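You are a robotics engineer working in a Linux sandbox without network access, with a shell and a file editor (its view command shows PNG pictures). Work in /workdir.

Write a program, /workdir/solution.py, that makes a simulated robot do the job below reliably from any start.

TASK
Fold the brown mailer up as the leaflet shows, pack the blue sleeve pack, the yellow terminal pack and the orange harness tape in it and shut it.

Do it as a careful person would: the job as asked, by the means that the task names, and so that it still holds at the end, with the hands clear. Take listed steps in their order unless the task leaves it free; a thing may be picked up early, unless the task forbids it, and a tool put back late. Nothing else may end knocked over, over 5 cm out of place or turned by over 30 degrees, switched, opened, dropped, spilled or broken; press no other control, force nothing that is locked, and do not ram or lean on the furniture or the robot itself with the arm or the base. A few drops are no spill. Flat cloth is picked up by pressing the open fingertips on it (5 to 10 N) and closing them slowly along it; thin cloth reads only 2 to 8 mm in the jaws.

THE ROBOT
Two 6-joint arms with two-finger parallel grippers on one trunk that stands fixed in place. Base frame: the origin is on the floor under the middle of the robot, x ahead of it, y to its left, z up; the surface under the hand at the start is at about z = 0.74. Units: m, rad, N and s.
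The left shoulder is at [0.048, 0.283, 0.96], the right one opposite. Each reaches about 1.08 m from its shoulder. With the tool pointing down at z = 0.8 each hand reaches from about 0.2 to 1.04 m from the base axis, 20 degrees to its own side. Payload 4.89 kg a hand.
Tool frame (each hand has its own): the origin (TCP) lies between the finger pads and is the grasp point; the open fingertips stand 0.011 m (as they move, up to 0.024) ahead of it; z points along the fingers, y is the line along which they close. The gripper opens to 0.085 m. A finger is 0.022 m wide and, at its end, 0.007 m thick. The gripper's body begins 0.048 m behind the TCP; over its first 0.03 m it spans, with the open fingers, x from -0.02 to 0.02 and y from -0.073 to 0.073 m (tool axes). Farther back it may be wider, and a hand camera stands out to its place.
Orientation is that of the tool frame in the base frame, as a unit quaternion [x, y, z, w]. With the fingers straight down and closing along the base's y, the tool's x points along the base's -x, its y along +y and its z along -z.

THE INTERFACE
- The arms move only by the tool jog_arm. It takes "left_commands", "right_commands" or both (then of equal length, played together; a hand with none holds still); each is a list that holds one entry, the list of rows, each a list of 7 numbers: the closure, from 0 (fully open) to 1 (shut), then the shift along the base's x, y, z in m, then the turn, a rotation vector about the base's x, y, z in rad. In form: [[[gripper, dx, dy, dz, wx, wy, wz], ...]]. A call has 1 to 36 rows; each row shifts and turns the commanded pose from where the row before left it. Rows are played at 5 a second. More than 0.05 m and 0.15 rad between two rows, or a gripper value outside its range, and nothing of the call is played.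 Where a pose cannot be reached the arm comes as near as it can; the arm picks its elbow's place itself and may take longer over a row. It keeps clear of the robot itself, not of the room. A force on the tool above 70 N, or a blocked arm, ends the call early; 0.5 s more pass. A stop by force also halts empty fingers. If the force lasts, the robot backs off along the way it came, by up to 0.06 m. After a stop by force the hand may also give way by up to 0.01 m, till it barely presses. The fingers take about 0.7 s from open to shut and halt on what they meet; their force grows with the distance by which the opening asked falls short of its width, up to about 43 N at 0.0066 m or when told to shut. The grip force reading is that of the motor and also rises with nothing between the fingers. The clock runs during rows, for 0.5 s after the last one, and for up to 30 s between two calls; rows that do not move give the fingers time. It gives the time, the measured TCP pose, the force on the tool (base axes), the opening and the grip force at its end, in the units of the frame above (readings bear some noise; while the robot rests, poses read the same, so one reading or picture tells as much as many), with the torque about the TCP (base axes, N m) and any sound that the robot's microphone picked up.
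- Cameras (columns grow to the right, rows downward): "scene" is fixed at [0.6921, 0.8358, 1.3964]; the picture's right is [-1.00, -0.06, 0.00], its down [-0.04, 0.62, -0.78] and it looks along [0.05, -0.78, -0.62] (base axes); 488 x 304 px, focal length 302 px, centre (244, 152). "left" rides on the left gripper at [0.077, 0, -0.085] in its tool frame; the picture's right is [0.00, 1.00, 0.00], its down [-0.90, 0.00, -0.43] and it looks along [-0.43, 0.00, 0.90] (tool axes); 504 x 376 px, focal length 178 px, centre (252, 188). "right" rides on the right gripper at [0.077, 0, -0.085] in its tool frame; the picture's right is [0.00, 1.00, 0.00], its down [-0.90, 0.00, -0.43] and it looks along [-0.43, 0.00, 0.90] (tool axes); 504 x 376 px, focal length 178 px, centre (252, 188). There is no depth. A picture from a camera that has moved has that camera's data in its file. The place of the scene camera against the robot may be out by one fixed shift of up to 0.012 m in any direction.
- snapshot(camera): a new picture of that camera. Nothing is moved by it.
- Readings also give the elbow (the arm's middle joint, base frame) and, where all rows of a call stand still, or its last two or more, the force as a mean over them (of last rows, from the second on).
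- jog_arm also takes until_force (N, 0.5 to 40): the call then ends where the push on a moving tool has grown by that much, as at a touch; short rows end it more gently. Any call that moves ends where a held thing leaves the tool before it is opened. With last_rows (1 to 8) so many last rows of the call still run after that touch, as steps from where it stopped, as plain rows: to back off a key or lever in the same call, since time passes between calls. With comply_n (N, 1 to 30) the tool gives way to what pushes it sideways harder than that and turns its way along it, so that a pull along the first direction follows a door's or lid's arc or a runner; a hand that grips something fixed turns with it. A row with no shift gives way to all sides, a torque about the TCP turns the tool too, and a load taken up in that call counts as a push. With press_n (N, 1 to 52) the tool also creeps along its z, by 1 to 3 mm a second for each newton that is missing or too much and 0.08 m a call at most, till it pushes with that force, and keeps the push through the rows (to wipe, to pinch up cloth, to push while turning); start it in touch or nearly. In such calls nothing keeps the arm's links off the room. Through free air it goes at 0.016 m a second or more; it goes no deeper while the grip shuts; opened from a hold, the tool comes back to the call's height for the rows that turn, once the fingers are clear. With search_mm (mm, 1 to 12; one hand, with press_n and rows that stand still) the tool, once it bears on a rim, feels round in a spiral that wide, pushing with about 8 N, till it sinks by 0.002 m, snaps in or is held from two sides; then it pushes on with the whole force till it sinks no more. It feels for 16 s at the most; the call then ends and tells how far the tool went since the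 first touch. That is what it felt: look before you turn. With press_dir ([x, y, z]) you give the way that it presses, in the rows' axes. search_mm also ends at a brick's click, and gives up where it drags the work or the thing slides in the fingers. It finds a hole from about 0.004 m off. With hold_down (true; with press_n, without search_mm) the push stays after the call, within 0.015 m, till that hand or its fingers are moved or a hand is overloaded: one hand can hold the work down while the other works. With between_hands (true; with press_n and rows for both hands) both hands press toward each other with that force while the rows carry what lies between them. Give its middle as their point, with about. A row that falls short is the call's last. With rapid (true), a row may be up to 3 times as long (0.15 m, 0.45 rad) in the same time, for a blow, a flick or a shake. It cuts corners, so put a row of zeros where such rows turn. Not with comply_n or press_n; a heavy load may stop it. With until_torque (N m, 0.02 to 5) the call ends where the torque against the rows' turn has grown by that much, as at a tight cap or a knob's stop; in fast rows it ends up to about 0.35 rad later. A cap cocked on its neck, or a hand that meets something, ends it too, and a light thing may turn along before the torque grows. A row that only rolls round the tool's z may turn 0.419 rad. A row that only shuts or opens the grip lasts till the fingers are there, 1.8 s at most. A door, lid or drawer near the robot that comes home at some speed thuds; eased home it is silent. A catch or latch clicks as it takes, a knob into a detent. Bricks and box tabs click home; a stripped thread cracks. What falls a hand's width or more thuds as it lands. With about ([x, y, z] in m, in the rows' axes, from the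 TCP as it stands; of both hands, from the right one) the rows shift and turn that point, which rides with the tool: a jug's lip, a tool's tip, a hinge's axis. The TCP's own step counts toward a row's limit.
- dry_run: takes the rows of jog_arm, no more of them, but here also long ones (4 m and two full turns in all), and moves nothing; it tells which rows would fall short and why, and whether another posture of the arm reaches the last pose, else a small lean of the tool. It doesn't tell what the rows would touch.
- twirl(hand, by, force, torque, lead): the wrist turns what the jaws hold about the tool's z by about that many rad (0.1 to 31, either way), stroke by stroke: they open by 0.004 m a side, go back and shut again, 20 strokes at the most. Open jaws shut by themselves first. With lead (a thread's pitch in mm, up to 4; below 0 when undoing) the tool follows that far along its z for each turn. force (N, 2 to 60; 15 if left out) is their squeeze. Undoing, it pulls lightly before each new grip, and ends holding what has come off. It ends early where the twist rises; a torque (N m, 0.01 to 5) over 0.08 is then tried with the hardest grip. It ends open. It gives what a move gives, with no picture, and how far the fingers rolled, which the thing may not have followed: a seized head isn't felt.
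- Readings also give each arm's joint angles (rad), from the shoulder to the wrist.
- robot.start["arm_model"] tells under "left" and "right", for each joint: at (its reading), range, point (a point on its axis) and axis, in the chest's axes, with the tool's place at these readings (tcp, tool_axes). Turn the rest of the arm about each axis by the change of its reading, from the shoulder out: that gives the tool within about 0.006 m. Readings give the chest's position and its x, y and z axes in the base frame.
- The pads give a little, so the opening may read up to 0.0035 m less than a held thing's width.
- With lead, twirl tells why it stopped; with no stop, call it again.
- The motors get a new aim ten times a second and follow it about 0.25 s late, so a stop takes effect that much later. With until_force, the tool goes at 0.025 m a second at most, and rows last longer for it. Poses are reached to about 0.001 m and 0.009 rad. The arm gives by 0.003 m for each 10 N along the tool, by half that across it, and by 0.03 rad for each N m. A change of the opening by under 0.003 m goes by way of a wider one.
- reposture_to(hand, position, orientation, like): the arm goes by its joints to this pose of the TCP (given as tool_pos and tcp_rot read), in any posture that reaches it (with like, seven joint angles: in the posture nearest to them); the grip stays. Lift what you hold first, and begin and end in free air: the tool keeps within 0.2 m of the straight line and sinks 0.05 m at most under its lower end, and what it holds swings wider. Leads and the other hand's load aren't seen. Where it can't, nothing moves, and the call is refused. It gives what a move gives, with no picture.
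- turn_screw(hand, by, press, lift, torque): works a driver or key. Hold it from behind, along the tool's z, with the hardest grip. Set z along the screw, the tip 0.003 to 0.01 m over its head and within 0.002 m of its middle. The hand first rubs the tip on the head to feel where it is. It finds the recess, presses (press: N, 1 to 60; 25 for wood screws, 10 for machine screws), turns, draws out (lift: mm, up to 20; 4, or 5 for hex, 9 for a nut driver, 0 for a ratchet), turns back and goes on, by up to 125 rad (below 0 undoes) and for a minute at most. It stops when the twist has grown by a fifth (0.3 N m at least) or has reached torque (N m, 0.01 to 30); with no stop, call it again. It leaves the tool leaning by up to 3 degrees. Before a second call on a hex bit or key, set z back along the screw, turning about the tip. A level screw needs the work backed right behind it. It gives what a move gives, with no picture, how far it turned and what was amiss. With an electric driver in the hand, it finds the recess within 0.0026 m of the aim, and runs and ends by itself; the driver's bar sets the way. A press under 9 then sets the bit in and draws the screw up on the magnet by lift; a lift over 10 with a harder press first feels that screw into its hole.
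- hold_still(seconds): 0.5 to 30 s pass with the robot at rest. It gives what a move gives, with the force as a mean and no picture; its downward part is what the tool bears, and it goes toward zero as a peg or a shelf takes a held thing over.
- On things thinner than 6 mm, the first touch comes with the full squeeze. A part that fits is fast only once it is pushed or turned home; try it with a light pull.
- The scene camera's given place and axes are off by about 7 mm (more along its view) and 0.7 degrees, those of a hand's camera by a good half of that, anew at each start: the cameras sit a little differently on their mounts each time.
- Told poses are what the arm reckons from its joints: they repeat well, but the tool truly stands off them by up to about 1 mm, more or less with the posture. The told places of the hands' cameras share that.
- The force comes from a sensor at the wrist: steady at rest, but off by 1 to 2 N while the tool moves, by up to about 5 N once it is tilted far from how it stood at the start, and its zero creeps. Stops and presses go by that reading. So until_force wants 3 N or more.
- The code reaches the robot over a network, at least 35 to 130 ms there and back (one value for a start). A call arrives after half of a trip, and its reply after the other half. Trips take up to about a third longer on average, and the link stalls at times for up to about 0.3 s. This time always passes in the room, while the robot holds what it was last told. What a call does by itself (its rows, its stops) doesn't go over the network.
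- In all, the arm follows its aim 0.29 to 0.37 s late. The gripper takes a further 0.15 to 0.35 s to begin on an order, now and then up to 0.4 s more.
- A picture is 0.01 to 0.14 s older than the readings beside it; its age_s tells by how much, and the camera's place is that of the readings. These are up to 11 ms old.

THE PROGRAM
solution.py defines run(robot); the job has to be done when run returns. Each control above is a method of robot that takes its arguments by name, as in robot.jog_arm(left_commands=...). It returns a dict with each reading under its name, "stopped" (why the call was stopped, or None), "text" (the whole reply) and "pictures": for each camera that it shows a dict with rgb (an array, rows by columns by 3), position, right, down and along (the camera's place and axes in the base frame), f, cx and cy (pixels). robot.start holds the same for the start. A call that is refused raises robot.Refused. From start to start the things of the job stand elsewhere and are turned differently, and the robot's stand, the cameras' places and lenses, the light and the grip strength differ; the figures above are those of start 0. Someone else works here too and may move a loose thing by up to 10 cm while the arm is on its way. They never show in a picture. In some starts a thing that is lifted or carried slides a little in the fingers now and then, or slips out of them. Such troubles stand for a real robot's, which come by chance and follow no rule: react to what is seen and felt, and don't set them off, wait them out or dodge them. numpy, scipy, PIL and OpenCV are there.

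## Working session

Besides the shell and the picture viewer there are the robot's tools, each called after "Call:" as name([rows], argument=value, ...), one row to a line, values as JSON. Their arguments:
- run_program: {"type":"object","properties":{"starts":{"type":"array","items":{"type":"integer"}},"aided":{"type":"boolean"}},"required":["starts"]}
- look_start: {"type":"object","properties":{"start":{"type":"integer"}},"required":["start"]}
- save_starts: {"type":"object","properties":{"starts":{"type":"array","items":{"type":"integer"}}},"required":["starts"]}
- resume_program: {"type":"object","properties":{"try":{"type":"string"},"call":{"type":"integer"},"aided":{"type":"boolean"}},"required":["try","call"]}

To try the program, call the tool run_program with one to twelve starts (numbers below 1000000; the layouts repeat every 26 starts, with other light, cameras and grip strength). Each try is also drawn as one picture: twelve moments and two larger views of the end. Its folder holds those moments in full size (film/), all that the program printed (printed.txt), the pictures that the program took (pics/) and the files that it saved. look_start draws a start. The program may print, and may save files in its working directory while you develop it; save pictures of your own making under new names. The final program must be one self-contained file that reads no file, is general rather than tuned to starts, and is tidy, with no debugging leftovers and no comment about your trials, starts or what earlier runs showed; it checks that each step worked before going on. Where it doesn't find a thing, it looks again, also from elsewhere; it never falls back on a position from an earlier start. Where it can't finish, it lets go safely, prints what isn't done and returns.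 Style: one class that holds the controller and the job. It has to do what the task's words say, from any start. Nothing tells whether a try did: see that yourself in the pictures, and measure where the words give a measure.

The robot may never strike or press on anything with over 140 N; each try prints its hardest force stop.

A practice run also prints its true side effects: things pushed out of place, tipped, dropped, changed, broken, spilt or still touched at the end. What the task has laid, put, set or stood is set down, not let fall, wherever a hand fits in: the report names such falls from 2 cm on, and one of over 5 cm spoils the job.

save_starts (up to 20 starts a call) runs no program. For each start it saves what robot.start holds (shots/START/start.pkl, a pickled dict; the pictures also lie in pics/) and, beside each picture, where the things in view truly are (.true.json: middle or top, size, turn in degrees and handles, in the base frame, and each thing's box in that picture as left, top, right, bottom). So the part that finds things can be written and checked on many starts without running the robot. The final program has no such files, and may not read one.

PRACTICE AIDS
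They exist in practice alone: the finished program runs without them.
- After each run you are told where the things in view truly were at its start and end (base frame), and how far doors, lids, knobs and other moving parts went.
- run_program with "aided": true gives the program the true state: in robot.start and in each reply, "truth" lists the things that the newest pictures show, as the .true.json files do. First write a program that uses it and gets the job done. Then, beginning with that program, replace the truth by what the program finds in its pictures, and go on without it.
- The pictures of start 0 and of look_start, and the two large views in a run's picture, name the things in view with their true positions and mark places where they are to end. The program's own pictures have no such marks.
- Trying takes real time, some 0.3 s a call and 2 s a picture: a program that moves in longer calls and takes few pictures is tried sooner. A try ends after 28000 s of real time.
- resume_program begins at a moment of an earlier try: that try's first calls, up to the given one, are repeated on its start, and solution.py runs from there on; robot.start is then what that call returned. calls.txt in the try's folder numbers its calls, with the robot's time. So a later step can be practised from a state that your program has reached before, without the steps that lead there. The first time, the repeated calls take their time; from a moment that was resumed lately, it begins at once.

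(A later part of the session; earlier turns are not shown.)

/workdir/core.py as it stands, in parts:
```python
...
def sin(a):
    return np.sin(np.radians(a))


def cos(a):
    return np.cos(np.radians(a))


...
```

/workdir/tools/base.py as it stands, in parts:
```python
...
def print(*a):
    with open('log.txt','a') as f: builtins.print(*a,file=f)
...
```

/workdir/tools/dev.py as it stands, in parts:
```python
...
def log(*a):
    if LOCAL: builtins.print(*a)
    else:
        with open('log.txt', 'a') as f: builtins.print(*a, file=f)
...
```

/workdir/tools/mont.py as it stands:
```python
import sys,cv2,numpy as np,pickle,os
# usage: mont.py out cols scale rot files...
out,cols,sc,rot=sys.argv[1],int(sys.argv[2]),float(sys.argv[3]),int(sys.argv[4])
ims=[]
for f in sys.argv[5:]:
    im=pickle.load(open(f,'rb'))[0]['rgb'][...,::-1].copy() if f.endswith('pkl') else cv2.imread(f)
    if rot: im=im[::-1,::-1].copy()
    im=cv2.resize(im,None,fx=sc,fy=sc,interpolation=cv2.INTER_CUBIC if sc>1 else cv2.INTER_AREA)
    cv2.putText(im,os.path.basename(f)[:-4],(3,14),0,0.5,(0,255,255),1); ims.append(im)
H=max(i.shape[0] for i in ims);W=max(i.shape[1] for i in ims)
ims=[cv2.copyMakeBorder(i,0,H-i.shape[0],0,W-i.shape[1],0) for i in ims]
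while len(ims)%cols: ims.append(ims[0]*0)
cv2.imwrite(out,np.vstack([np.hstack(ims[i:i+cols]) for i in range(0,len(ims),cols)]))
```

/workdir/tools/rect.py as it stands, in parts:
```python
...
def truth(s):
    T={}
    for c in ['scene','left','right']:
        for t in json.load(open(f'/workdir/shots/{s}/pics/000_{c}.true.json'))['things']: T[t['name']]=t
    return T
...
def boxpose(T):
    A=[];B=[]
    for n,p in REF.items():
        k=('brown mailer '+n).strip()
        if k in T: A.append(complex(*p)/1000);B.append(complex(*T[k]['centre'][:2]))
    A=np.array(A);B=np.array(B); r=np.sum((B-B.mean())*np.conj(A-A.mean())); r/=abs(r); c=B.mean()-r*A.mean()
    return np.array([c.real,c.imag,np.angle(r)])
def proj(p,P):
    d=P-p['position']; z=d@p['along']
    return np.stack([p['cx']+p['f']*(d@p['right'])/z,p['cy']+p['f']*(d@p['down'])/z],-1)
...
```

Call:
run_program(starts=[27,35,8,12,42,65], aided=true)

```text
start 27: the program ran to its end; ended at 30 s after 20 calls; force stops 0; side effects: none; picture: runs/028_start27/film.png
truly, at the start (base frame, m): brown mailer middle [0.764, -0.126, 0.741], turned -106.0 degrees; blue sleeve pack middle [1.012, 0.083, 0.748], turned 118.0 degrees; brown mailer inside top [0.768, -0.127, 0.743], turned -106.0 degrees; yellow terminal pack middle [1.005, -0.354, 0.748], turned 11.0 degrees; orange harness tape middle [0.713, -0.513, 0.748], turned -16.0 degrees; brown mailer left front ear middle [0.714, 0.007, 0.741], turned to -0.0 degrees (shut 90.0, open 0.0); brown mailer front wall middle [0.681, -0.101, 0.741], turned to 0.0 degrees (shut 90.0, open 0.0); brown mailer left outer wall middle [0.8, -0.002, 0.741], turned to -0.0 degrees (shut 90.0, open 0.0); brown mailer left wall top middle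 [0.811, 0.035, 0.741], turned to -0.0 degrees (shut 90.0, open 0.0); brown mailer left inner wall middle [0.822, 0.072, 0.741], turned to -0.0 degrees (shut 90.0, open 0.0); brown mailer left back ear middle [0.878, -0.042, 0.741], turned to 0.0 degrees (shut 90.0, open 0.0); brown mailer right front ear middle [0.65, -0.21, 0.741], turned to -0.0 degrees (shut 90.0, open 0.0); brown mailer right inner wall middle [0.706, -0.323, 0.741], turned to -0.0 degrees (shut 90.0, open 0.0); brown mailer back wall middle [0.848, -0.15, 0.741], turned to -0.0 degrees (shut 90.0, open 0.0); brown mailer right wall top middle [0.717, -0.287, 0.741], turned to -0.0 degrees (shut 90.0, open 0.0); brown mailer right outer wall middle [0.728, -0.249, 0.741], turned to -0.0 degrees (shut 90.0, open 0.0)
truly, at the end (base frame, m): brown mailer middle [0.764, -0.126, 0.741], turned -106.0 degrees; blue sleeve pack middle [1.012, 0.083, 0.748], turned 118.0 degrees; brown mailer inside top [0.768, -0.127, 0.743], turned -106.0 degrees; yellow terminal pack middle [1.005, -0.354, 0.748], turned 11.0 degrees; orange harness tape middle [0.713, -0.513, 0.748], turned -16.0 degrees; brown mailer left lid wing middle [0.959, -0.07, 0.741], turned to 0.0 degrees (shut 90.0, open 0.0); brown mailer left inner wall middle [0.822, 0.072, 0.741], turned to -0.0 degrees (shut 90.0, open 0.0); brown mailer left back ear middle [0.878, -0.042, 0.741], turned to 0.0 degrees (shut 90.0, open 0.0); brown mailer right inner wall middle [0.706, -0.323, 0.741], turned to -0.0 degrees (shut 90.0, open 0.0); brown mailer left wall top middle [0.811, 0.035, 0.741], turned to -0.0 degrees (shut 90.0, open 0.0); brown mailer left outer wall middle [0.8, -0.002, 0.741], turned to -0.0 degrees (shut 90.0, open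 0.0); brown mailer right wall top middle [0.717, -0.287, 0.741], turned to -0.0 degrees (shut 90.0, open 0.0); brown mailer right outer wall middle [0.728, -0.249, 0.741], turned to -0.0 degrees (shut 90.0, open 0.0); brown mailer right back ear middle [0.814, -0.258, 0.741], turned to 0.0 degrees (shut 90.0, open 0.0); brown mailer lid middle [0.93, -0.174, 0.741], turned to -0.0 degrees (shut 90.0, open 0.0); brown mailer back wall middle [0.848, -0.15, 0.741], turned to -0.0 degrees (shut 90.0, open 0.0)
truly, parts that move: brown mailer left front ear turns from 90 (shut) to 0 (open) degrees: -0 at the start, -0 to -0 on the way, -0 at the end; brown mailer front wall turns from 90 (shut) to 0 (open) degrees: 0 at the start, 0 to 0 on the way, 0 at the end; brown mailer left outer wall turns from 90 (shut) to 0 (open) degrees: -0 at the start, -0 to -0 on the way, -0 at the end; brown mailer left wall top turns from 90 (shut) to 0 (open) degrees: -0 at the start, -0 to -0 on the way, -0 at the end; brown mailer left inner wall turns from 90 (shut) to 0 (open) degrees: -0 at the start, -0 to -0 on the way, -0 at the end; brown mailer left back ear turns from 90 (shut) to 0 (open) degrees: 0 at the start, 0 to 0 on the way, 0 at the end; brown mailer right front ear turns from 90 (shut) to 0 (open) degrees: -0 at the start, -0 to -0 on the way, -0 at the end; brown mailer right inner wall turns from 90 (shut) to 0 (open) degrees: -0 at the start, -0 to -0 on the way, -0 at the end

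start 35: the program ran to its end; ended at 31 s after 20 calls; force stops 0; side effects: none; picture: runs/028_start35/film.png
truly, at the start (base frame, m): brown mailer middle [0.772, -0.196, 0.741], turned 127.0 degrees; blue sleeve pack middle [0.915, 0.026, 0.748], turned 148.0 degrees; brown mailer inside top [0.768, -0.198, 0.743], turned 127.0 degrees; yellow terminal pack middle [0.709, -0.593, 0.748], turned -173.0 degrees; orange harness tape middle [1.004, -0.521, 0.748], turned 103.0 degrees; brown mailer right inner wall middle [0.647, -0.032, 0.741], turned to -0.0 degrees (shut 90.0, open 0.0); brown mailer right wall top middle [0.67, -0.062, 0.741], turned to -0.0 degrees (shut 90.0, open 0.0); brown mailer tuck flap middle [0.569, -0.349, 0.741], turned to -0.0 degrees (shut 90.0, open 0.0); brown mailer right outer wall middle [0.694, -0.093, 0.741], turned to -0.0 degrees (shut 90.0, open 0.0); brown mailer right front ear middle [0.772, -0.054, 0.741], turned to -0.0 degrees (shut 90.0, open 0.0); brown mailer right back ear middle [0.635, -0.158, 0.741], turned to 0.0 degrees (shut 90.0, open 0.0); brown mailer lid middle [0.634, -0.3, 0.741], turned to -0.0 degrees (shut 90.0, open 0.0); brown mailer left lid wing middle [0.7, -0.386, 0.741], turned to 0.0 degrees (shut 90.0, open 0.0); brown mailer right lid wing middle [0.57, -0.213, 0.741], turned to -0.0 degrees (shut 90.0, open 0.0)
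truly, at the end (base frame, m): brown mailer middle [0.772, -0.196, 0.741], turned 127.0 degrees; blue sleeve pack middle [0.915, 0.026, 0.748], turned 148.0 degrees; yellow terminal pack middle [0.709, -0.593, 0.748], turned -173.0 degrees; orange harness tape middle [1.004, -0.521, 0.748], turned 103.0 degrees; brown mailer right front ear middle [0.772, -0.054, 0.741], turned to -0.0 degrees (shut 90.0, open 0.0); brown mailer front wall middle [0.841, -0.143, 0.741], turned to 0.0 degrees (shut 90.0, open 0.0); brown mailer left inner wall middle [0.896, -0.36, 0.741], turned to -0.0 degrees (shut 90.0, open 0.0); brown mailer left wall top middle [0.873, -0.329, 0.741], turned to -0.0 degrees (shut 90.0, open 0.0); brown mailer right outer wall middle [0.694, -0.093, 0.741], turned to -0.0 degrees (shut 90.0, open 0.0); leaflet middle [1.21, -0.34, 0.873], turned -88.0 degrees; brown mailer left front ear middle [0.908, -0.234, 0.741], turned to -0.0 degrees (shut 90.0, open 0.0); brown mailer left outer wall middle [0.85, -0.298, 0.741], turned to -0.0 degrees (shut 90.0, open 0.0); brown mailer right inner wall middle [0.647, -0.032, 0.741], turned to -0.0 degrees (shut 90.0, open 0.0); brown mailer left back ear middle [0.772, -0.337, 0.741], turned to 0.0 degrees (shut 90.0, open 0.0); brown mailer left lid wing middle [0.7, -0.386, 0.741], turned to 0.0 degrees (shut 90.0, open 0.0); brown mailer lid middle [0.634, -0.3, 0.741], turned to -0.0 degrees (shut 90.0, open 0.0)
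truly, parts that move: brown mailer right inner wall turns from 90 (shut) to 0 (open) degrees: -0 at the start, -0 to -0 on the way, -0 at the end; brown mailer right wall top turns from 90 (shut) to 0 (open) degrees: -0 at the start, -0 to -0 on the way, -0 at the end; brown mailer tuck flap turns from 90 (shut) to 0 (open) degrees: -0 at the start, -0 to -0 on the way, -0 at the end; brown mailer right outer wall turns from 90 (shut) to 0 (open) degrees: -0 at the start, -0 to -0 on the way, -0 at the end; brown mailer right front ear turns from 90 (shut) to 0 (open) degrees: -0 at the start, -0 to -0 on the way, -0 at the end; brown mailer right back ear turns from 90 (shut) to 0 (open) degrees: 0 at the start, 0 to 0 on the way, 0 at the end; brown mailer lid turns from 90 (shut) to 0 (open) degrees: -0 at the start, -0 to -0 on the way, -0 at the end; brown mailer left lid wing turns from 90 (shut) to 0 (open) degrees: 0 at the start, 0 to 0 on the way, 0 at the end

start 8: the program ran to its end; ended at 24 s after 20 calls; force stops 0; side effects: none; picture: runs/028_start8/film.png
truly, at the start (base frame, m): brown mailer middle [0.751, 0.061, 0.741], turned -109.0 degrees; blue sleeve pack middle [0.899, 0.35, 0.748], turned -35.0 degrees; brown mailer inside top [0.755, 0.06, 0.743], turned -109.0 degrees; yellow terminal pack middle [0.876, -0.245, 0.748], turned 12.0 degrees; orange harness tape middle [0.751, -0.292, 0.748], turned -158.0 degrees; brown mailer right inner wall middle [0.686, -0.134, 0.741], turned to -0.0 degrees (shut 90.0, open 0.0); brown mailer right wall top middle [0.698, -0.098, 0.741], turned to -0.0 degrees (shut 90.0, open 0.0); brown mailer left front ear middle [0.706, 0.195, 0.741], turned to -0.0 degrees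 (shut 90.0, open 0.0); brown mailer front wall middle [0.669, 0.089, 0.741], turned to 0.0 degrees (shut 90.0, open 0.0); brown mailer right outer wall middle [0.71, -0.061, 0.741], turned to -0.0 degrees (shut 90.0, open 0.0); brown mailer right front ear middle [0.634, -0.018, 0.741], turned to -0.0 degrees (shut 90.0, open 0.0); brown mailer right back ear middle [0.796, -0.073, 0.741], turned to 0.0 degrees (shut 90.0, open 0.0); brown mailer left outer wall middle [0.792, 0.184, 0.741], turned to -0.0 degrees (shut 90.0, open 0.0); brown mailer left wall top middle [0.804, 0.22, 0.741], turned to -0.0 degrees (shut 90.0, open 0.0); brown mailer left inner wall middle [0.816, 0.256, 0.741], turned to -0.0 degrees (shut 90.0, open 0.0); brown mailer right lid wing middle [0.879, -0.096, 0.741], turned to 0.0 degrees (shut 90.0, open 0.0)
truly, at the end (base frame, m): brown mailer middle [0.751, 0.061, 0.741], turned -109.0 degrees; blue sleeve pack middle [0.899, 0.35, 0.748], turned -35.0 degrees; brown mailer inside top [0.755, 0.06, 0.743], turned -109.0 degrees; yellow terminal pack middle [0.876, -0.245, 0.748], turned 12.0 degrees; orange harness tape middle [0.751, -0.292, 0.748], turned -158.0 degrees; brown mailer left inner wall middle [0.816, 0.256, 0.741], turned to -0.0 degrees (shut 90.0, open 0.0); brown mailer left wall top middle [0.804, 0.22, 0.741], turned to -0.0 degrees (shut 90.0, open 0.0); brown mailer right inner wall middle [0.686, -0.134, 0.741], turned to -0.0 degrees (shut 90.0, open 0.0); brown mailer left outer wall middle [0.792, 0.184, 0.741], turned to -0.0 degrees (shut 90.0, open 0.0); brown mailer right wall top middle [0.698, -0.098, 0.741], turned to -0.0 degrees (shut 90.0, open 0.0); brown mailer left back ear middle [0.868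, 0.141, 0.741], turned to 0.0 degrees (shut 90.0, open 0.0); brown mailer right back ear middle [0.796, -0.073, 0.741], turned to 0.0 degrees (shut 90.0, open 0.0); brown mailer right outer wall middle [0.71, -0.061, 0.741], turned to -0.0 degrees (shut 90.0, open 0.0); brown mailer right lid wing middle [0.879, -0.096, 0.741], turned to 0.0 degrees (shut 90.0, open 0.0); brown mailer left lid wing middle [0.948, 0.109, 0.741], turned to 0.0 degrees (shut 90.0, open 0.0); brown mailer left front ear middle [0.706, 0.195, 0.741], turned to -0.0 degrees (shut 90.0, open 0.0)
truly, parts that move: brown mailer right inner wall turns from 90 (shut) to 0 (open) degrees: -0 at the start, -0 to -0 on the way, -0 at the end; brown mailer right wall top turns from 90 (shut) to 0 (open) degrees: -0 at the start, -0 to -0 on the way, -0 at the end; brown mailer left front ear turns from 90 (shut) to 0 (open) degrees: -0 at the start, -0 to -0 on the way, -0 at the end; brown mailer front wall turns from 90 (shut) to 0 (open) degrees: 0 at the start, 0 to 0 on the way, 0 at the end; brown mailer right outer wall turns from 90 (shut) to 0 (open) degrees: -0 at the start, -0 to -0 on the way, -0 at the end; brown mailer right front ear turns from 90 (shut) to 0 (open) degrees: -0 at the start, -0 to -0 on the way, -0 at the end; brown mailer right back ear turns from 90 (shut) to 0 (open) degrees: 0 at the start, 0 to 0 on the way, 0 at the end; brown mailer left outer wall turns from 90 (shut) to 0 (open) degrees: -0 at the start, -0 to -0 on the way, -0 at the end

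start 12: the program ran to its end; ended at 26 s after 20 calls; force stops 0; side effects: none; picture: runs/028_start12/film.png
truly, at the start (base frame, m): brown mailer middle [0.725, 0.045, 0.741], turned -79.0 degrees; blue sleeve pack middle [0.782, 0.357, 0.748], turned -61.0 degrees; brown mailer inside top [0.729, 0.046, 0.743], turned -79.0 degrees; yellow terminal pack middle [0.887, -0.32, 0.748], turned -3.0 degrees; orange harness tape middle [0.628, -0.164, 0.748], turned 85.0 degrees; brown mailer left front ear middle [0.62, 0.14, 0.741], turned to -0.0 degrees (shut 90.0, open 0.0); brown mailer left wall top middle [0.693, 0.21, 0.741], turned to -0.0 degrees (shut 90.0, open 0.0); brown mailer left outer wall middle [0.701, 0.172, 0.741], turned to -0.0 degrees (shut 90.0, open 0.0); brown mailer left inner wall middle [0.686, 0.248, 0.741], turned to -0.0 degrees (shut 90.0, open 0.0); brown mailer front wall middle [0.64, 0.029, 0.741], turned to 0.0 degrees (shut 90.0, open 0.0); brown mailer left back ear middle [0.788, 0.172, 0.741], turned to 0.0 degrees (shut 90.0, open 0.0); brown mailer right front ear middle [0.662, -0.081, 0.741], turned to -0.0 degrees (shut 90.0, open 0.0); brown mailer back wall middle [0.81, 0.062, 0.741], turned to -0.0 degrees (shut 90.0, open 0.0); brown mailer right inner wall middle [0.763, -0.157, 0.741], turned to -0.0 degrees (shut 90.0, open 0.0); brown mailer right wall top middle [0.756, -0.119, 0.741], turned to -0.0 degrees (shut 90.0, open 0.0); brown mailer right outer wall middle [0.749, -0.081, 0.741], turned to -0.0 degrees (shut 90.0, open 0.0)
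truly, at the end (base frame, m): brown mailer middle [0.725, 0.045, 0.741], turned -79.0 degrees; blue sleeve pack middle [0.782, 0.357, 0.748], turned -61.0 degrees; brown mailer inside top [0.729, 0.046, 0.743], turned -79.0 degrees; yellow terminal pack middle [0.887, -0.32, 0.748], turned -3.0 degrees; orange harness tape middle [0.628, -0.164, 0.748], turned 85.0 degrees; brown mailer right front ear middle [0.662, -0.081, 0.741], turned to -0.0 degrees (shut 90.0, open 0.0); brown mailer right inner wall middle [0.763, -0.157, 0.741], turned to -0.0 degrees (shut 90.0, open 0.0); brown mailer right wall top middle [0.756, -0.119, 0.741], turned to -0.0 degrees (shut 90.0, open 0.0); brown mailer left inner wall middle [0.686, 0.248, 0.741], turned to -0.0 degrees (shut 90.0, open 0.0); brown mailer right outer wall middle [0.749, -0.081, 0.741], turned to -0.0 degrees (shut 90.0, open 0.0); brown mailer left wall top middle [0.693, 0.21, 0.741], turned to -0.0 degrees (shut 90.0, open 0.0); brown mailer left back ear middle [0.788, 0.172, 0.741], turned to 0.0 degrees (shut 90.0, open 0.0); brown mailer front wall middle [0.64, 0.029, 0.741], turned to 0.0 degrees (shut 90.0, open 0.0); brown mailer left lid wing middle [0.873, 0.184, 0.741], turned to 0.0 degrees (shut 90.0, open 0.0); brown mailer left outer wall middle [0.701, 0.172, 0.741], turned to -0.0 degrees (shut 90.0, open 0.0); brown mailer right back ear middle [0.83, -0.049, 0.741], turned to 0.0 degrees (shut 90.0, open 0.0)
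truly, parts that move: brown mailer left front ear turns from 90 (shut) to 0 (open) degrees: -0 at the start, -0 to -0 on the way, -0 at the end; brown mailer left wall top turns from 90 (shut) to 0 (open) degrees: -0 at the start, -0 to -0 on the way, -0 at the end; brown mailer left outer wall turns from 90 (shut) to 0 (open) degrees: -0 at the start, -0 to -0 on the way, -0 at the end; brown mailer left inner wall turns from 90 (shut) to 0 (open) degrees: -0 at the start, -0 to -0 on the way, -0 at the end; brown mailer front wall turns from 90 (shut) to 0 (open) degrees: 0 at the start, 0 to 0 on the way, 0 at the end; brown mailer left back ear turns from 90 (shut) to 0 (open) degrees: 0 at the start, 0 to 0 on the way, 0 at the end; brown mailer right front ear turns from 90 (shut) to 0 (open) degrees: -0 at the start, -0 to -0 on the way, -0 at the end; brown mailer back wall turns from 90 (shut) to 0 (open) degrees: -0 at the start, -0 to -0 on the way, -0 at the end

start 42: the program ran to its end; ended at 27 s after 20 calls; force stops 0; side effects: none; picture: runs/028_start42/film.png
truly, at the start (base frame, m): brown mailer middle [0.858, -0.061, 0.741], turned 120.0 degrees; blue sleeve pack middle [0.936, 0.317, 0.748], turned -115.0 degrees; brown mailer inside top [0.854, -0.063, 0.743], turned 120.0 degrees; yellow terminal pack middle [0.837, -0.354, 0.748], turned 96.0 degrees; orange harness tape middle [0.751, -0.36, 0.748], turned -144.0 degrees; brown mailer left lid wing middle [0.762, -0.24, 0.741], turned to 0.0 degrees (shut 90.0, open 0.0); brown mailer tuck flap middle [0.637, -0.187, 0.741], turned to -0.0 degrees (shut 90.0, open 0.0); brown mailer right inner wall middle [0.756, 0.117, 0.741], turned to -0.0 degrees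 (shut 90.0, open 0.0); brown mailer lid middle [0.708, -0.147, 0.741], turned to -0.0 degrees (shut 90.0, open 0.0); brown mailer left back ear middle [0.839, -0.202, 0.741], turned to 0.0 degrees (shut 90.0, open 0.0); brown mailer right wall top middle [0.775, 0.084, 0.741], turned to -0.0 degrees (shut 90.0, open 0.0); brown mailer right outer wall middle [0.794, 0.051, 0.741], turned to -0.0 degrees (shut 90.0, open 0.0); brown mailer right back ear middle [0.728, -0.006, 0.741], turned to 0.0 degrees (shut 90.0, open 0.0); brown mailer back wall middle [0.782, -0.105, 0.741], turned to -0.0 degrees (shut 90.0, open 0.0); brown mailer right lid wing middle [0.655, -0.052, 0.741], turned to 0.0 degrees (shut 90.0, open 0.0); brown mailer right front ear middle [0.876, 0.079, 0.741], turned to -0.0 degrees (shut 90.0, open 0.0)
truly, at the end (base frame, m): brown mailer middle [0.858, -0.061, 0.741], turned 120.0 degrees; blue sleeve pack middle [0.936, 0.317, 0.748], turned -115.0 degrees; yellow terminal pack middle [0.837, -0.354, 0.748], turned 96.0 degrees; orange harness tape middle [0.751, -0.36, 0.748], turned -144.0 degrees; brown mailer left lid wing middle [0.762, -0.24, 0.741], turned to 0.0 degrees (shut 90.0, open 0.0); brown mailer left back ear middle [0.839, -0.202, 0.741], turned to 0.0 degrees (shut 90.0, open 0.0); brown mailer tuck flap middle [0.637, -0.187, 0.741], turned to -0.0 degrees (shut 90.0, open 0.0); brown mailer lid middle [0.708, -0.147, 0.741], turned to -0.0 degrees (shut 90.0, open 0.0); brown mailer right front ear middle [0.876, 0.079, 0.741], turned to -0.0 degrees (shut 90.0, open 0.0); brown mailer left inner wall middle [0.96, -0.24, 0.741], turned to -0.0 degrees (shut 90.0, open 0.0); brown mailer left wall top middle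 [0.941, -0.207, 0.741], turned to -0.0 degrees (shut 90.0, open 0.0); brown mailer left outer wall middle [0.922, -0.174, 0.741], turned to -0.0 degrees (shut 90.0, open 0.0); brown mailer back wall middle [0.782, -0.105, 0.741], turned to -0.0 degrees (shut 90.0, open 0.0); brown mailer right inner wall middle [0.756, 0.117, 0.741], turned to -0.0 degrees (shut 90.0, open 0.0); brown mailer right wall top middle [0.775, 0.084, 0.741], turned to -0.0 degrees (shut 90.0, open 0.0); brown mailer right outer wall middle [0.794, 0.051, 0.741], turned to -0.0 degrees (shut 90.0, open 0.0)
truly, parts that move: brown mailer left lid wing turns from 90 (shut) to 0 (open) degrees: 0 at the start, 0 to 0 on the way, 0 at the end; brown mailer tuck flap turns from 90 (shut) to 0 (open) degrees: -0 at the start, -0 to -0 on the way, -0 at the end; brown mailer right inner wall turns from 90 (shut) to 0 (open) degrees: -0 at the start, -0 to -0 on the way, -0 at the end; brown mailer lid turns from 90 (shut) to 0 (open) degrees: -0 at the start, -0 to -0 on the way, -0 at the end; brown mailer left back ear turns from 90 (shut) to 0 (open) degrees: 0 at the start, 0 to 0 on the way, 0 at the end; brown mailer right wall top turns from 90 (shut) to 0 (open) degrees: -0 at the start, -0 to -0 on the way, -0 at the end; brown mailer right outer wall turns from 90 (shut) to 0 (open) degrees: -0 at the start, -0 to -0 on the way, -0 at the end; brown mailer right back ear turns from 90 (shut) to 0 (open) degrees: 0 at the start, 0 to 0 on the way, 0 at the end

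start 65: the program ran to its end; ended at 29 s after 20 calls; force stops 0; side effects: none; picture: runs/028_start65/film.png
truly, at the start (base frame, m): brown mailer middle [0.733, -0.17, 0.741], turned -97.0 degrees; blue sleeve pack middle [0.82, 0.227, 0.748], turned -88.0 degrees; brown mailer inside top [0.736, -0.171, 0.743], turned -97.0 degrees; yellow terminal pack middle [0.869, -0.369, 0.748], turned 10.0 degrees; orange harness tape middle [0.633, -0.385, 0.748], turned 61.0 degrees; brown mailer right front ear middle [0.634, -0.272, 0.742], turned to -0.0 degrees (shut 90.0, open 0.0); brown mailer left front ear middle [0.661, -0.048, 0.741], turned to -0.0 degrees (shut 90.0, open 0.0); brown mailer right wall top middle [0.713, -0.337, 0.741], turned to 0.0 degrees (shut 90.0, open 0.0); brown mailer right inner wall middle [0.708, -0.375, 0.741], turned to 0.0 degrees (shut 90.0, open 0.0); brown mailer right outer wall middle [0.717, -0.298, 0.741], turned to -0.0 degrees (shut 90.0, open 0.0); brown mailer front wall middle [0.646, -0.16, 0.742], turned to 0.0 degrees (shut 90.0, open 0.0); brown mailer left inner wall middle [0.757, 0.034, 0.741], turned to -0.0 degrees (shut 90.0, open 0.0); brown mailer left wall top middle [0.752, -0.004, 0.741], turned to -0.0 degrees (shut 90.0, open 0.0); brown mailer left outer wall middle [0.748, -0.042, 0.741], turned to 0.0 degrees (shut 90.0, open 0.0); brown mailer right back ear middle [0.804, -0.292, 0.741], turned to -0.0 degrees (shut 90.0, open 0.0); brown mailer left back ear middle [0.831, -0.068, 0.741], turned to 0.0 degrees (shut 90.0, open 0.0)
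truly, at the end (base frame, m): brown mailer middle [0.733, -0.17, 0.741], turned -97.0 degrees; blue sleeve pack middle [0.82, 0.227, 0.748], turned -88.0 degrees; brown mailer inside top [0.736, -0.171, 0.743], turned -97.0 degrees; yellow terminal pack middle [0.869, -0.369, 0.748], turned 10.0 degrees; orange harness tape middle [0.633, -0.385, 0.748], turned 61.0 degrees; brown mailer right inner wall middle [0.708, -0.375, 0.741], turned to 0.0 degrees (shut 90.0, open 0.0); brown mailer right wall top middle [0.713, -0.337, 0.741], turned to 0.0 degrees (shut 90.0, open 0.0); brown mailer right front ear middle [0.634, -0.272, 0.742], turned to -0.0 degrees (shut 90.0, open 0.0); brown mailer right outer wall middle [0.717, -0.298, 0.741], turned to -0.0 degrees (shut 90.0, open 0.0); brown mailer right back ear middle [0.804, -0.292, 0.741], turned to -0.0 degrees (shut 90.0, open 0.0); brown mailer left inner wall middle [0.757, 0.034, 0.741], turned to -0.0 degrees (shut 90.0, open 0.0); brown mailer front wall middle [0.646, -0.16, 0.742], turned to 0.0 degrees (shut 90.0, open 0.0); brown mailer left wall top middle [0.752, -0.004, 0.741], turned to -0.0 degrees (shut 90.0, open 0.0); brown mailer right lid wing middle [0.89, -0.298, 0.742], turned to 0.0 degrees (shut 90.0, open 0.0); brown mailer back wall middle [0.819, -0.181, 0.741], turned to 0.0 degrees (shut 90.0, open 0.0); brown mailer left outer wall middle [0.748, -0.042, 0.741], turned to 0.0 degrees (shut 90.0, open 0.0)
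truly, parts that move: brown mailer right front ear turns from 90 (shut) to 0 (open) degrees: -0 at the start, -0 to -0 on the way, -0 at the end; brown mailer left front ear turns from 90 (shut) to 0 (open) degrees: -0 at the start, -0 to -0 on the way, -0 at the end; brown mailer right wall top turns from 90 (shut) to 0 (open) degrees: 0 at the start, 0 to 0 on the way, 0 at the end; brown mailer right inner wall turns from 90 (shut) to 0 (open) degrees: 0 at the start, 0 to 0 on the way, 0 at the end; brown mailer right outer wall turns from 90 (shut) to 0 (open) degrees: -0 at the start, -0 to -0 on the way, -0 at the end; brown mailer front wall turns from 90 (shut) to 0 (open) degrees: 0 at the start, 0 to 0 on the way, 0 at the end; brown mailer left inner wall turns from 90 (shut) to 0 (open) degrees: -0 at the start, -0 to -0 on the way, -0 at the end; brown mailer left wall top turns from 90 (shut) to 0 (open) degrees: -0 at the start, -0 to -0 on the way, -0 at the end
```

```bash
cd /workdir; cat runs/028*/log.txt | cut -c1-400 | grep -v "^{" ; tail -1 runs/028_start8/log.txt | cut -c1-700; python3 tools/mont.py v/a.png 4 0.95 0 runs/028_start12/p0*.pkl runs/028_start35/p019*.pkl
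```

```text
   >> 14 left hand out of reach, approached as far as the arm can: row 14 (row 14: joint 3 at its end (1 is at the shoulder); short by 0.014 m and 0.035 rad)
   !! 14 left off [-10.1   6.9   3.8] 1.6 deg [-0.4 -0.5  1. ] [  7.  85.   0.   2. 102.  70. -51.]
an arm was stopped on its way (out of reach)
{'stopped': None, 'text': 'left hand would fall short: row 1 (row 1: joint 3 at its end (1 is at the shoulder); short by 0.49 m and 0.0 rad; no clear posture reaches the last pose from here)', 'left hand would fall short': 'row 1 (row 1: joint 3 at its end (1 is at the shoulder); short by 0.49 m and 0.0 rad; no clear posture reaches the last pose from here)', 'truth': [{'name': 'brown mailer', 'centre': [0.751, 0.061, 0.741], 'size': [0.186, 0.103, 0.003], 'yaw': -109.0, 'tilt': 0, 'foot_top_z': [0.74, 0.743]}, {'name': 'blue sleeve pack', 'centre': [0.899, 0.35, 0.748], 'size': [0.1, 0.052, 0.016], 'yaw': -35.0, 'tilt': 0, 'foot_top_z': [0.74, 0.756]}, {'name': 'brown mailer inside', 'top':
```

View /workdir/v/a.png

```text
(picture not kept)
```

```bash
cd /workdir; cat > t6.py <<'E'
import sys,glob; sys.path.insert(0,'tools')
from rect import *
np.set_printoptions(precision=2,suppress=True,linewidth=200)
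def white(rgb):
    p=rgb[::4,::4].reshape(-1,3); g=p.mean(1); ok=(p.max(1)-p.min(1))<0.28*p.max(1)
    b=p[ok&(g>=np.percentile(g[ok],85))]; return np.median(b,0)
S={}
def add(k,p,rgb,P):
    uv=(proj(p,P)-.5).round().astype(int); ok=(uv[:,0]>5)&(uv[:,0]<498)&(uv[:,1]>5)&(uv[:,1]<200)&((P-p['position'])@p['along']>0)
    if ok.sum(): S.setdefault(k,[]).append(rgb[uv[ok,1],uv[ok,0]])
def do(p,T,tag):
    rgb=cv2.GaussianBlur(p['rgb'].astype(np.float32),(0,0),0.6); w=white(rgb); rgb=rgb/w; b=boxpose(T)
    def W(c,yaw,Q): Q=np.array(Q,float)/1000; z=(Q[:,0]+1j*Q[:,1])*np.exp(1j*yaw); return np.c_[z.real+c[0],z.imag+c[1],Q[:,2]+.74]
    add('brown',p,rgb,W(b,b[2],[(x,y,3) for x in range(-100,270,20) for y in(-60,-20,20,60)]+[(x,y,3) for x in(-30,0,30) for y in range(-220,221,20)]))
    add('table',p,rgb,W(b,b[2],[(x,y,0) for x in range(70,130,10) for y in(-160,160)]))
    for n,t in T.items():
        if 'mailer' in n or 'leaf' in n: continue
        L,B=np.array(t['size'][:2])*500-3
        add(n,p,rgb,W(t['centre'],np.radians(t['yaw']),[(22*np.cos(a),22*np.sin(a),16) for a in np.arange(12)*.52] if 'tape' in n else [(s*(L-1),y,14) for s in(-1,1) for y in(-15,0,15)]))
    return w
for s in range(26):
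    st=pickle.load(open(f'shots/{s}/start.pkl','rb')); T=truth(s)
    w=[do(st['pictures'][c],T,s) for c in('left','right')]
    if s%3==0: print(s,w)
for d in glob.glob('runs/028*'):
    T=truth(int(d.split('start')[1])%26)
    print(d,[int(do(pickle.load(open(f,'rb'))[0],T,f)[1]) for f in sorted(glob.glob(d+'/p*.pkl'))])
for k,v in S.items():
    v=np.vstack(v)+.03; print(k,len(v)); 
    for n,x in(('g',v[:,1]),('r/g',np.log(v[:,0]/v[:,1])),('g/b',np.log(v[:,1]/v[:,2]))): print('   ',n,np.percentile(x,[1,10,25,50,75,90,99]))
E
python3 t6.py
```

```text
0 [array([186.99, 193.44, 192.47], dtype=float32), array([196.49, 202.54, 201.5 ], dtype=float32)]
3 [array([224.45, 225.66, 229.08], dtype=float32), array([254.23, 252.17, 245.68], dtype=float32)]
6 [array([219.11, 210.21, 198.16], dtype=float32), array([232.82, 224.04, 210.3 ], dtype=float32)]
9 [array([253.6 , 249.94, 242.38], dtype=float32), array([234.4 , 223.93, 214.8 ], dtype=float32)]
12 [array([234.71, 238.04, 238.71], dtype=float32), array([233.07, 226.63, 224.49], dtype=float32)]
15 [array([216.61, 221.89, 217.07], dtype=float32), array([229.18, 225.88, 213.86], dtype=float32)]
18 [array([197.63, 199.62, 196.91], dtype=float32), array([238.26, 222.84, 210.2 ], dtype=float32)]
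21 [array([254.55, 254.52, 254.48], dtype=float32), array([214.83, 218.6 , 218.37], dtype=float32)]
24 [array([215.46, 210.26, 206.6 ], dtype=float32), array([208.94, 212.78, 214.88], dtype=float32)]
runs/028_start42 [190, 188, 192, 188, 210, 176, 203, 177, 184, 192, 182]
runs/028_start65 [177, 180, 187, 161, 193, 174, 178, 191, 182, 166, 154]
runs/028_start27 [168, 203, 180, 185, 188, 180, 156, 185, 169, 202, 202]
runs/028_start12 [244, 245, 251, 200, 254, 219, 242, 229, 237, 246, 228]
runs/028_start35 [171, 184, 176, 177, 167, 158, 182, 176, 175, 169, 160]
runs/028_start8 [192, 178, 183, 211, 189, 198, 184, 179, 194, 207, 186]
brown 6780
    g [0.54 0.64 0.69 0.73 0.76 0.78 0.81]
    r/g [0.14 0.15 0.15 0.16 0.17 0.17 0.19]
    g/b [0.2  0.21 0.22 0.24 0.25 0.25 0.27]
table 529
    g [0.37 0.75 0.93 1.   1.04 1.07 1.11]
    r/g [-0.02 -0.01 -0.   -0.    0.    0.01  0.11]
    g/b [-0.03 -0.01 -0.   -0.    0.    0.01  0.22]
blue sleeve pack 111
    g [0.3  0.35 0.54 0.82 1.04 1.16 1.26]
    r/g [-0.43 -0.38 -0.2  -0.06 -0.01 -0.    0.01]
    g/b [-0.62 -0.58 -0.4  -0.16 -0.04 -0.01  0.01]
orange harness tape 495
    g [0.32 0.42 0.49 0.55 0.65 0.74 0.94]
    r/g [0.08 0.25 0.42 0.56 0.65 0.71 0.75]
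    g/b [0.02 0.14 0.29 0.46 0.68 0.87 1.11]
yellow terminal pack 181
    g [0.53 0.73 0.9  1.04 1.14 1.19 1.28]
    r/g [-0.01  0.    0.01  0.05  0.1   0.14  0.19]
    g/b [-0.01  0.    0.06  0.21  0.49  0.98  1.37]
```

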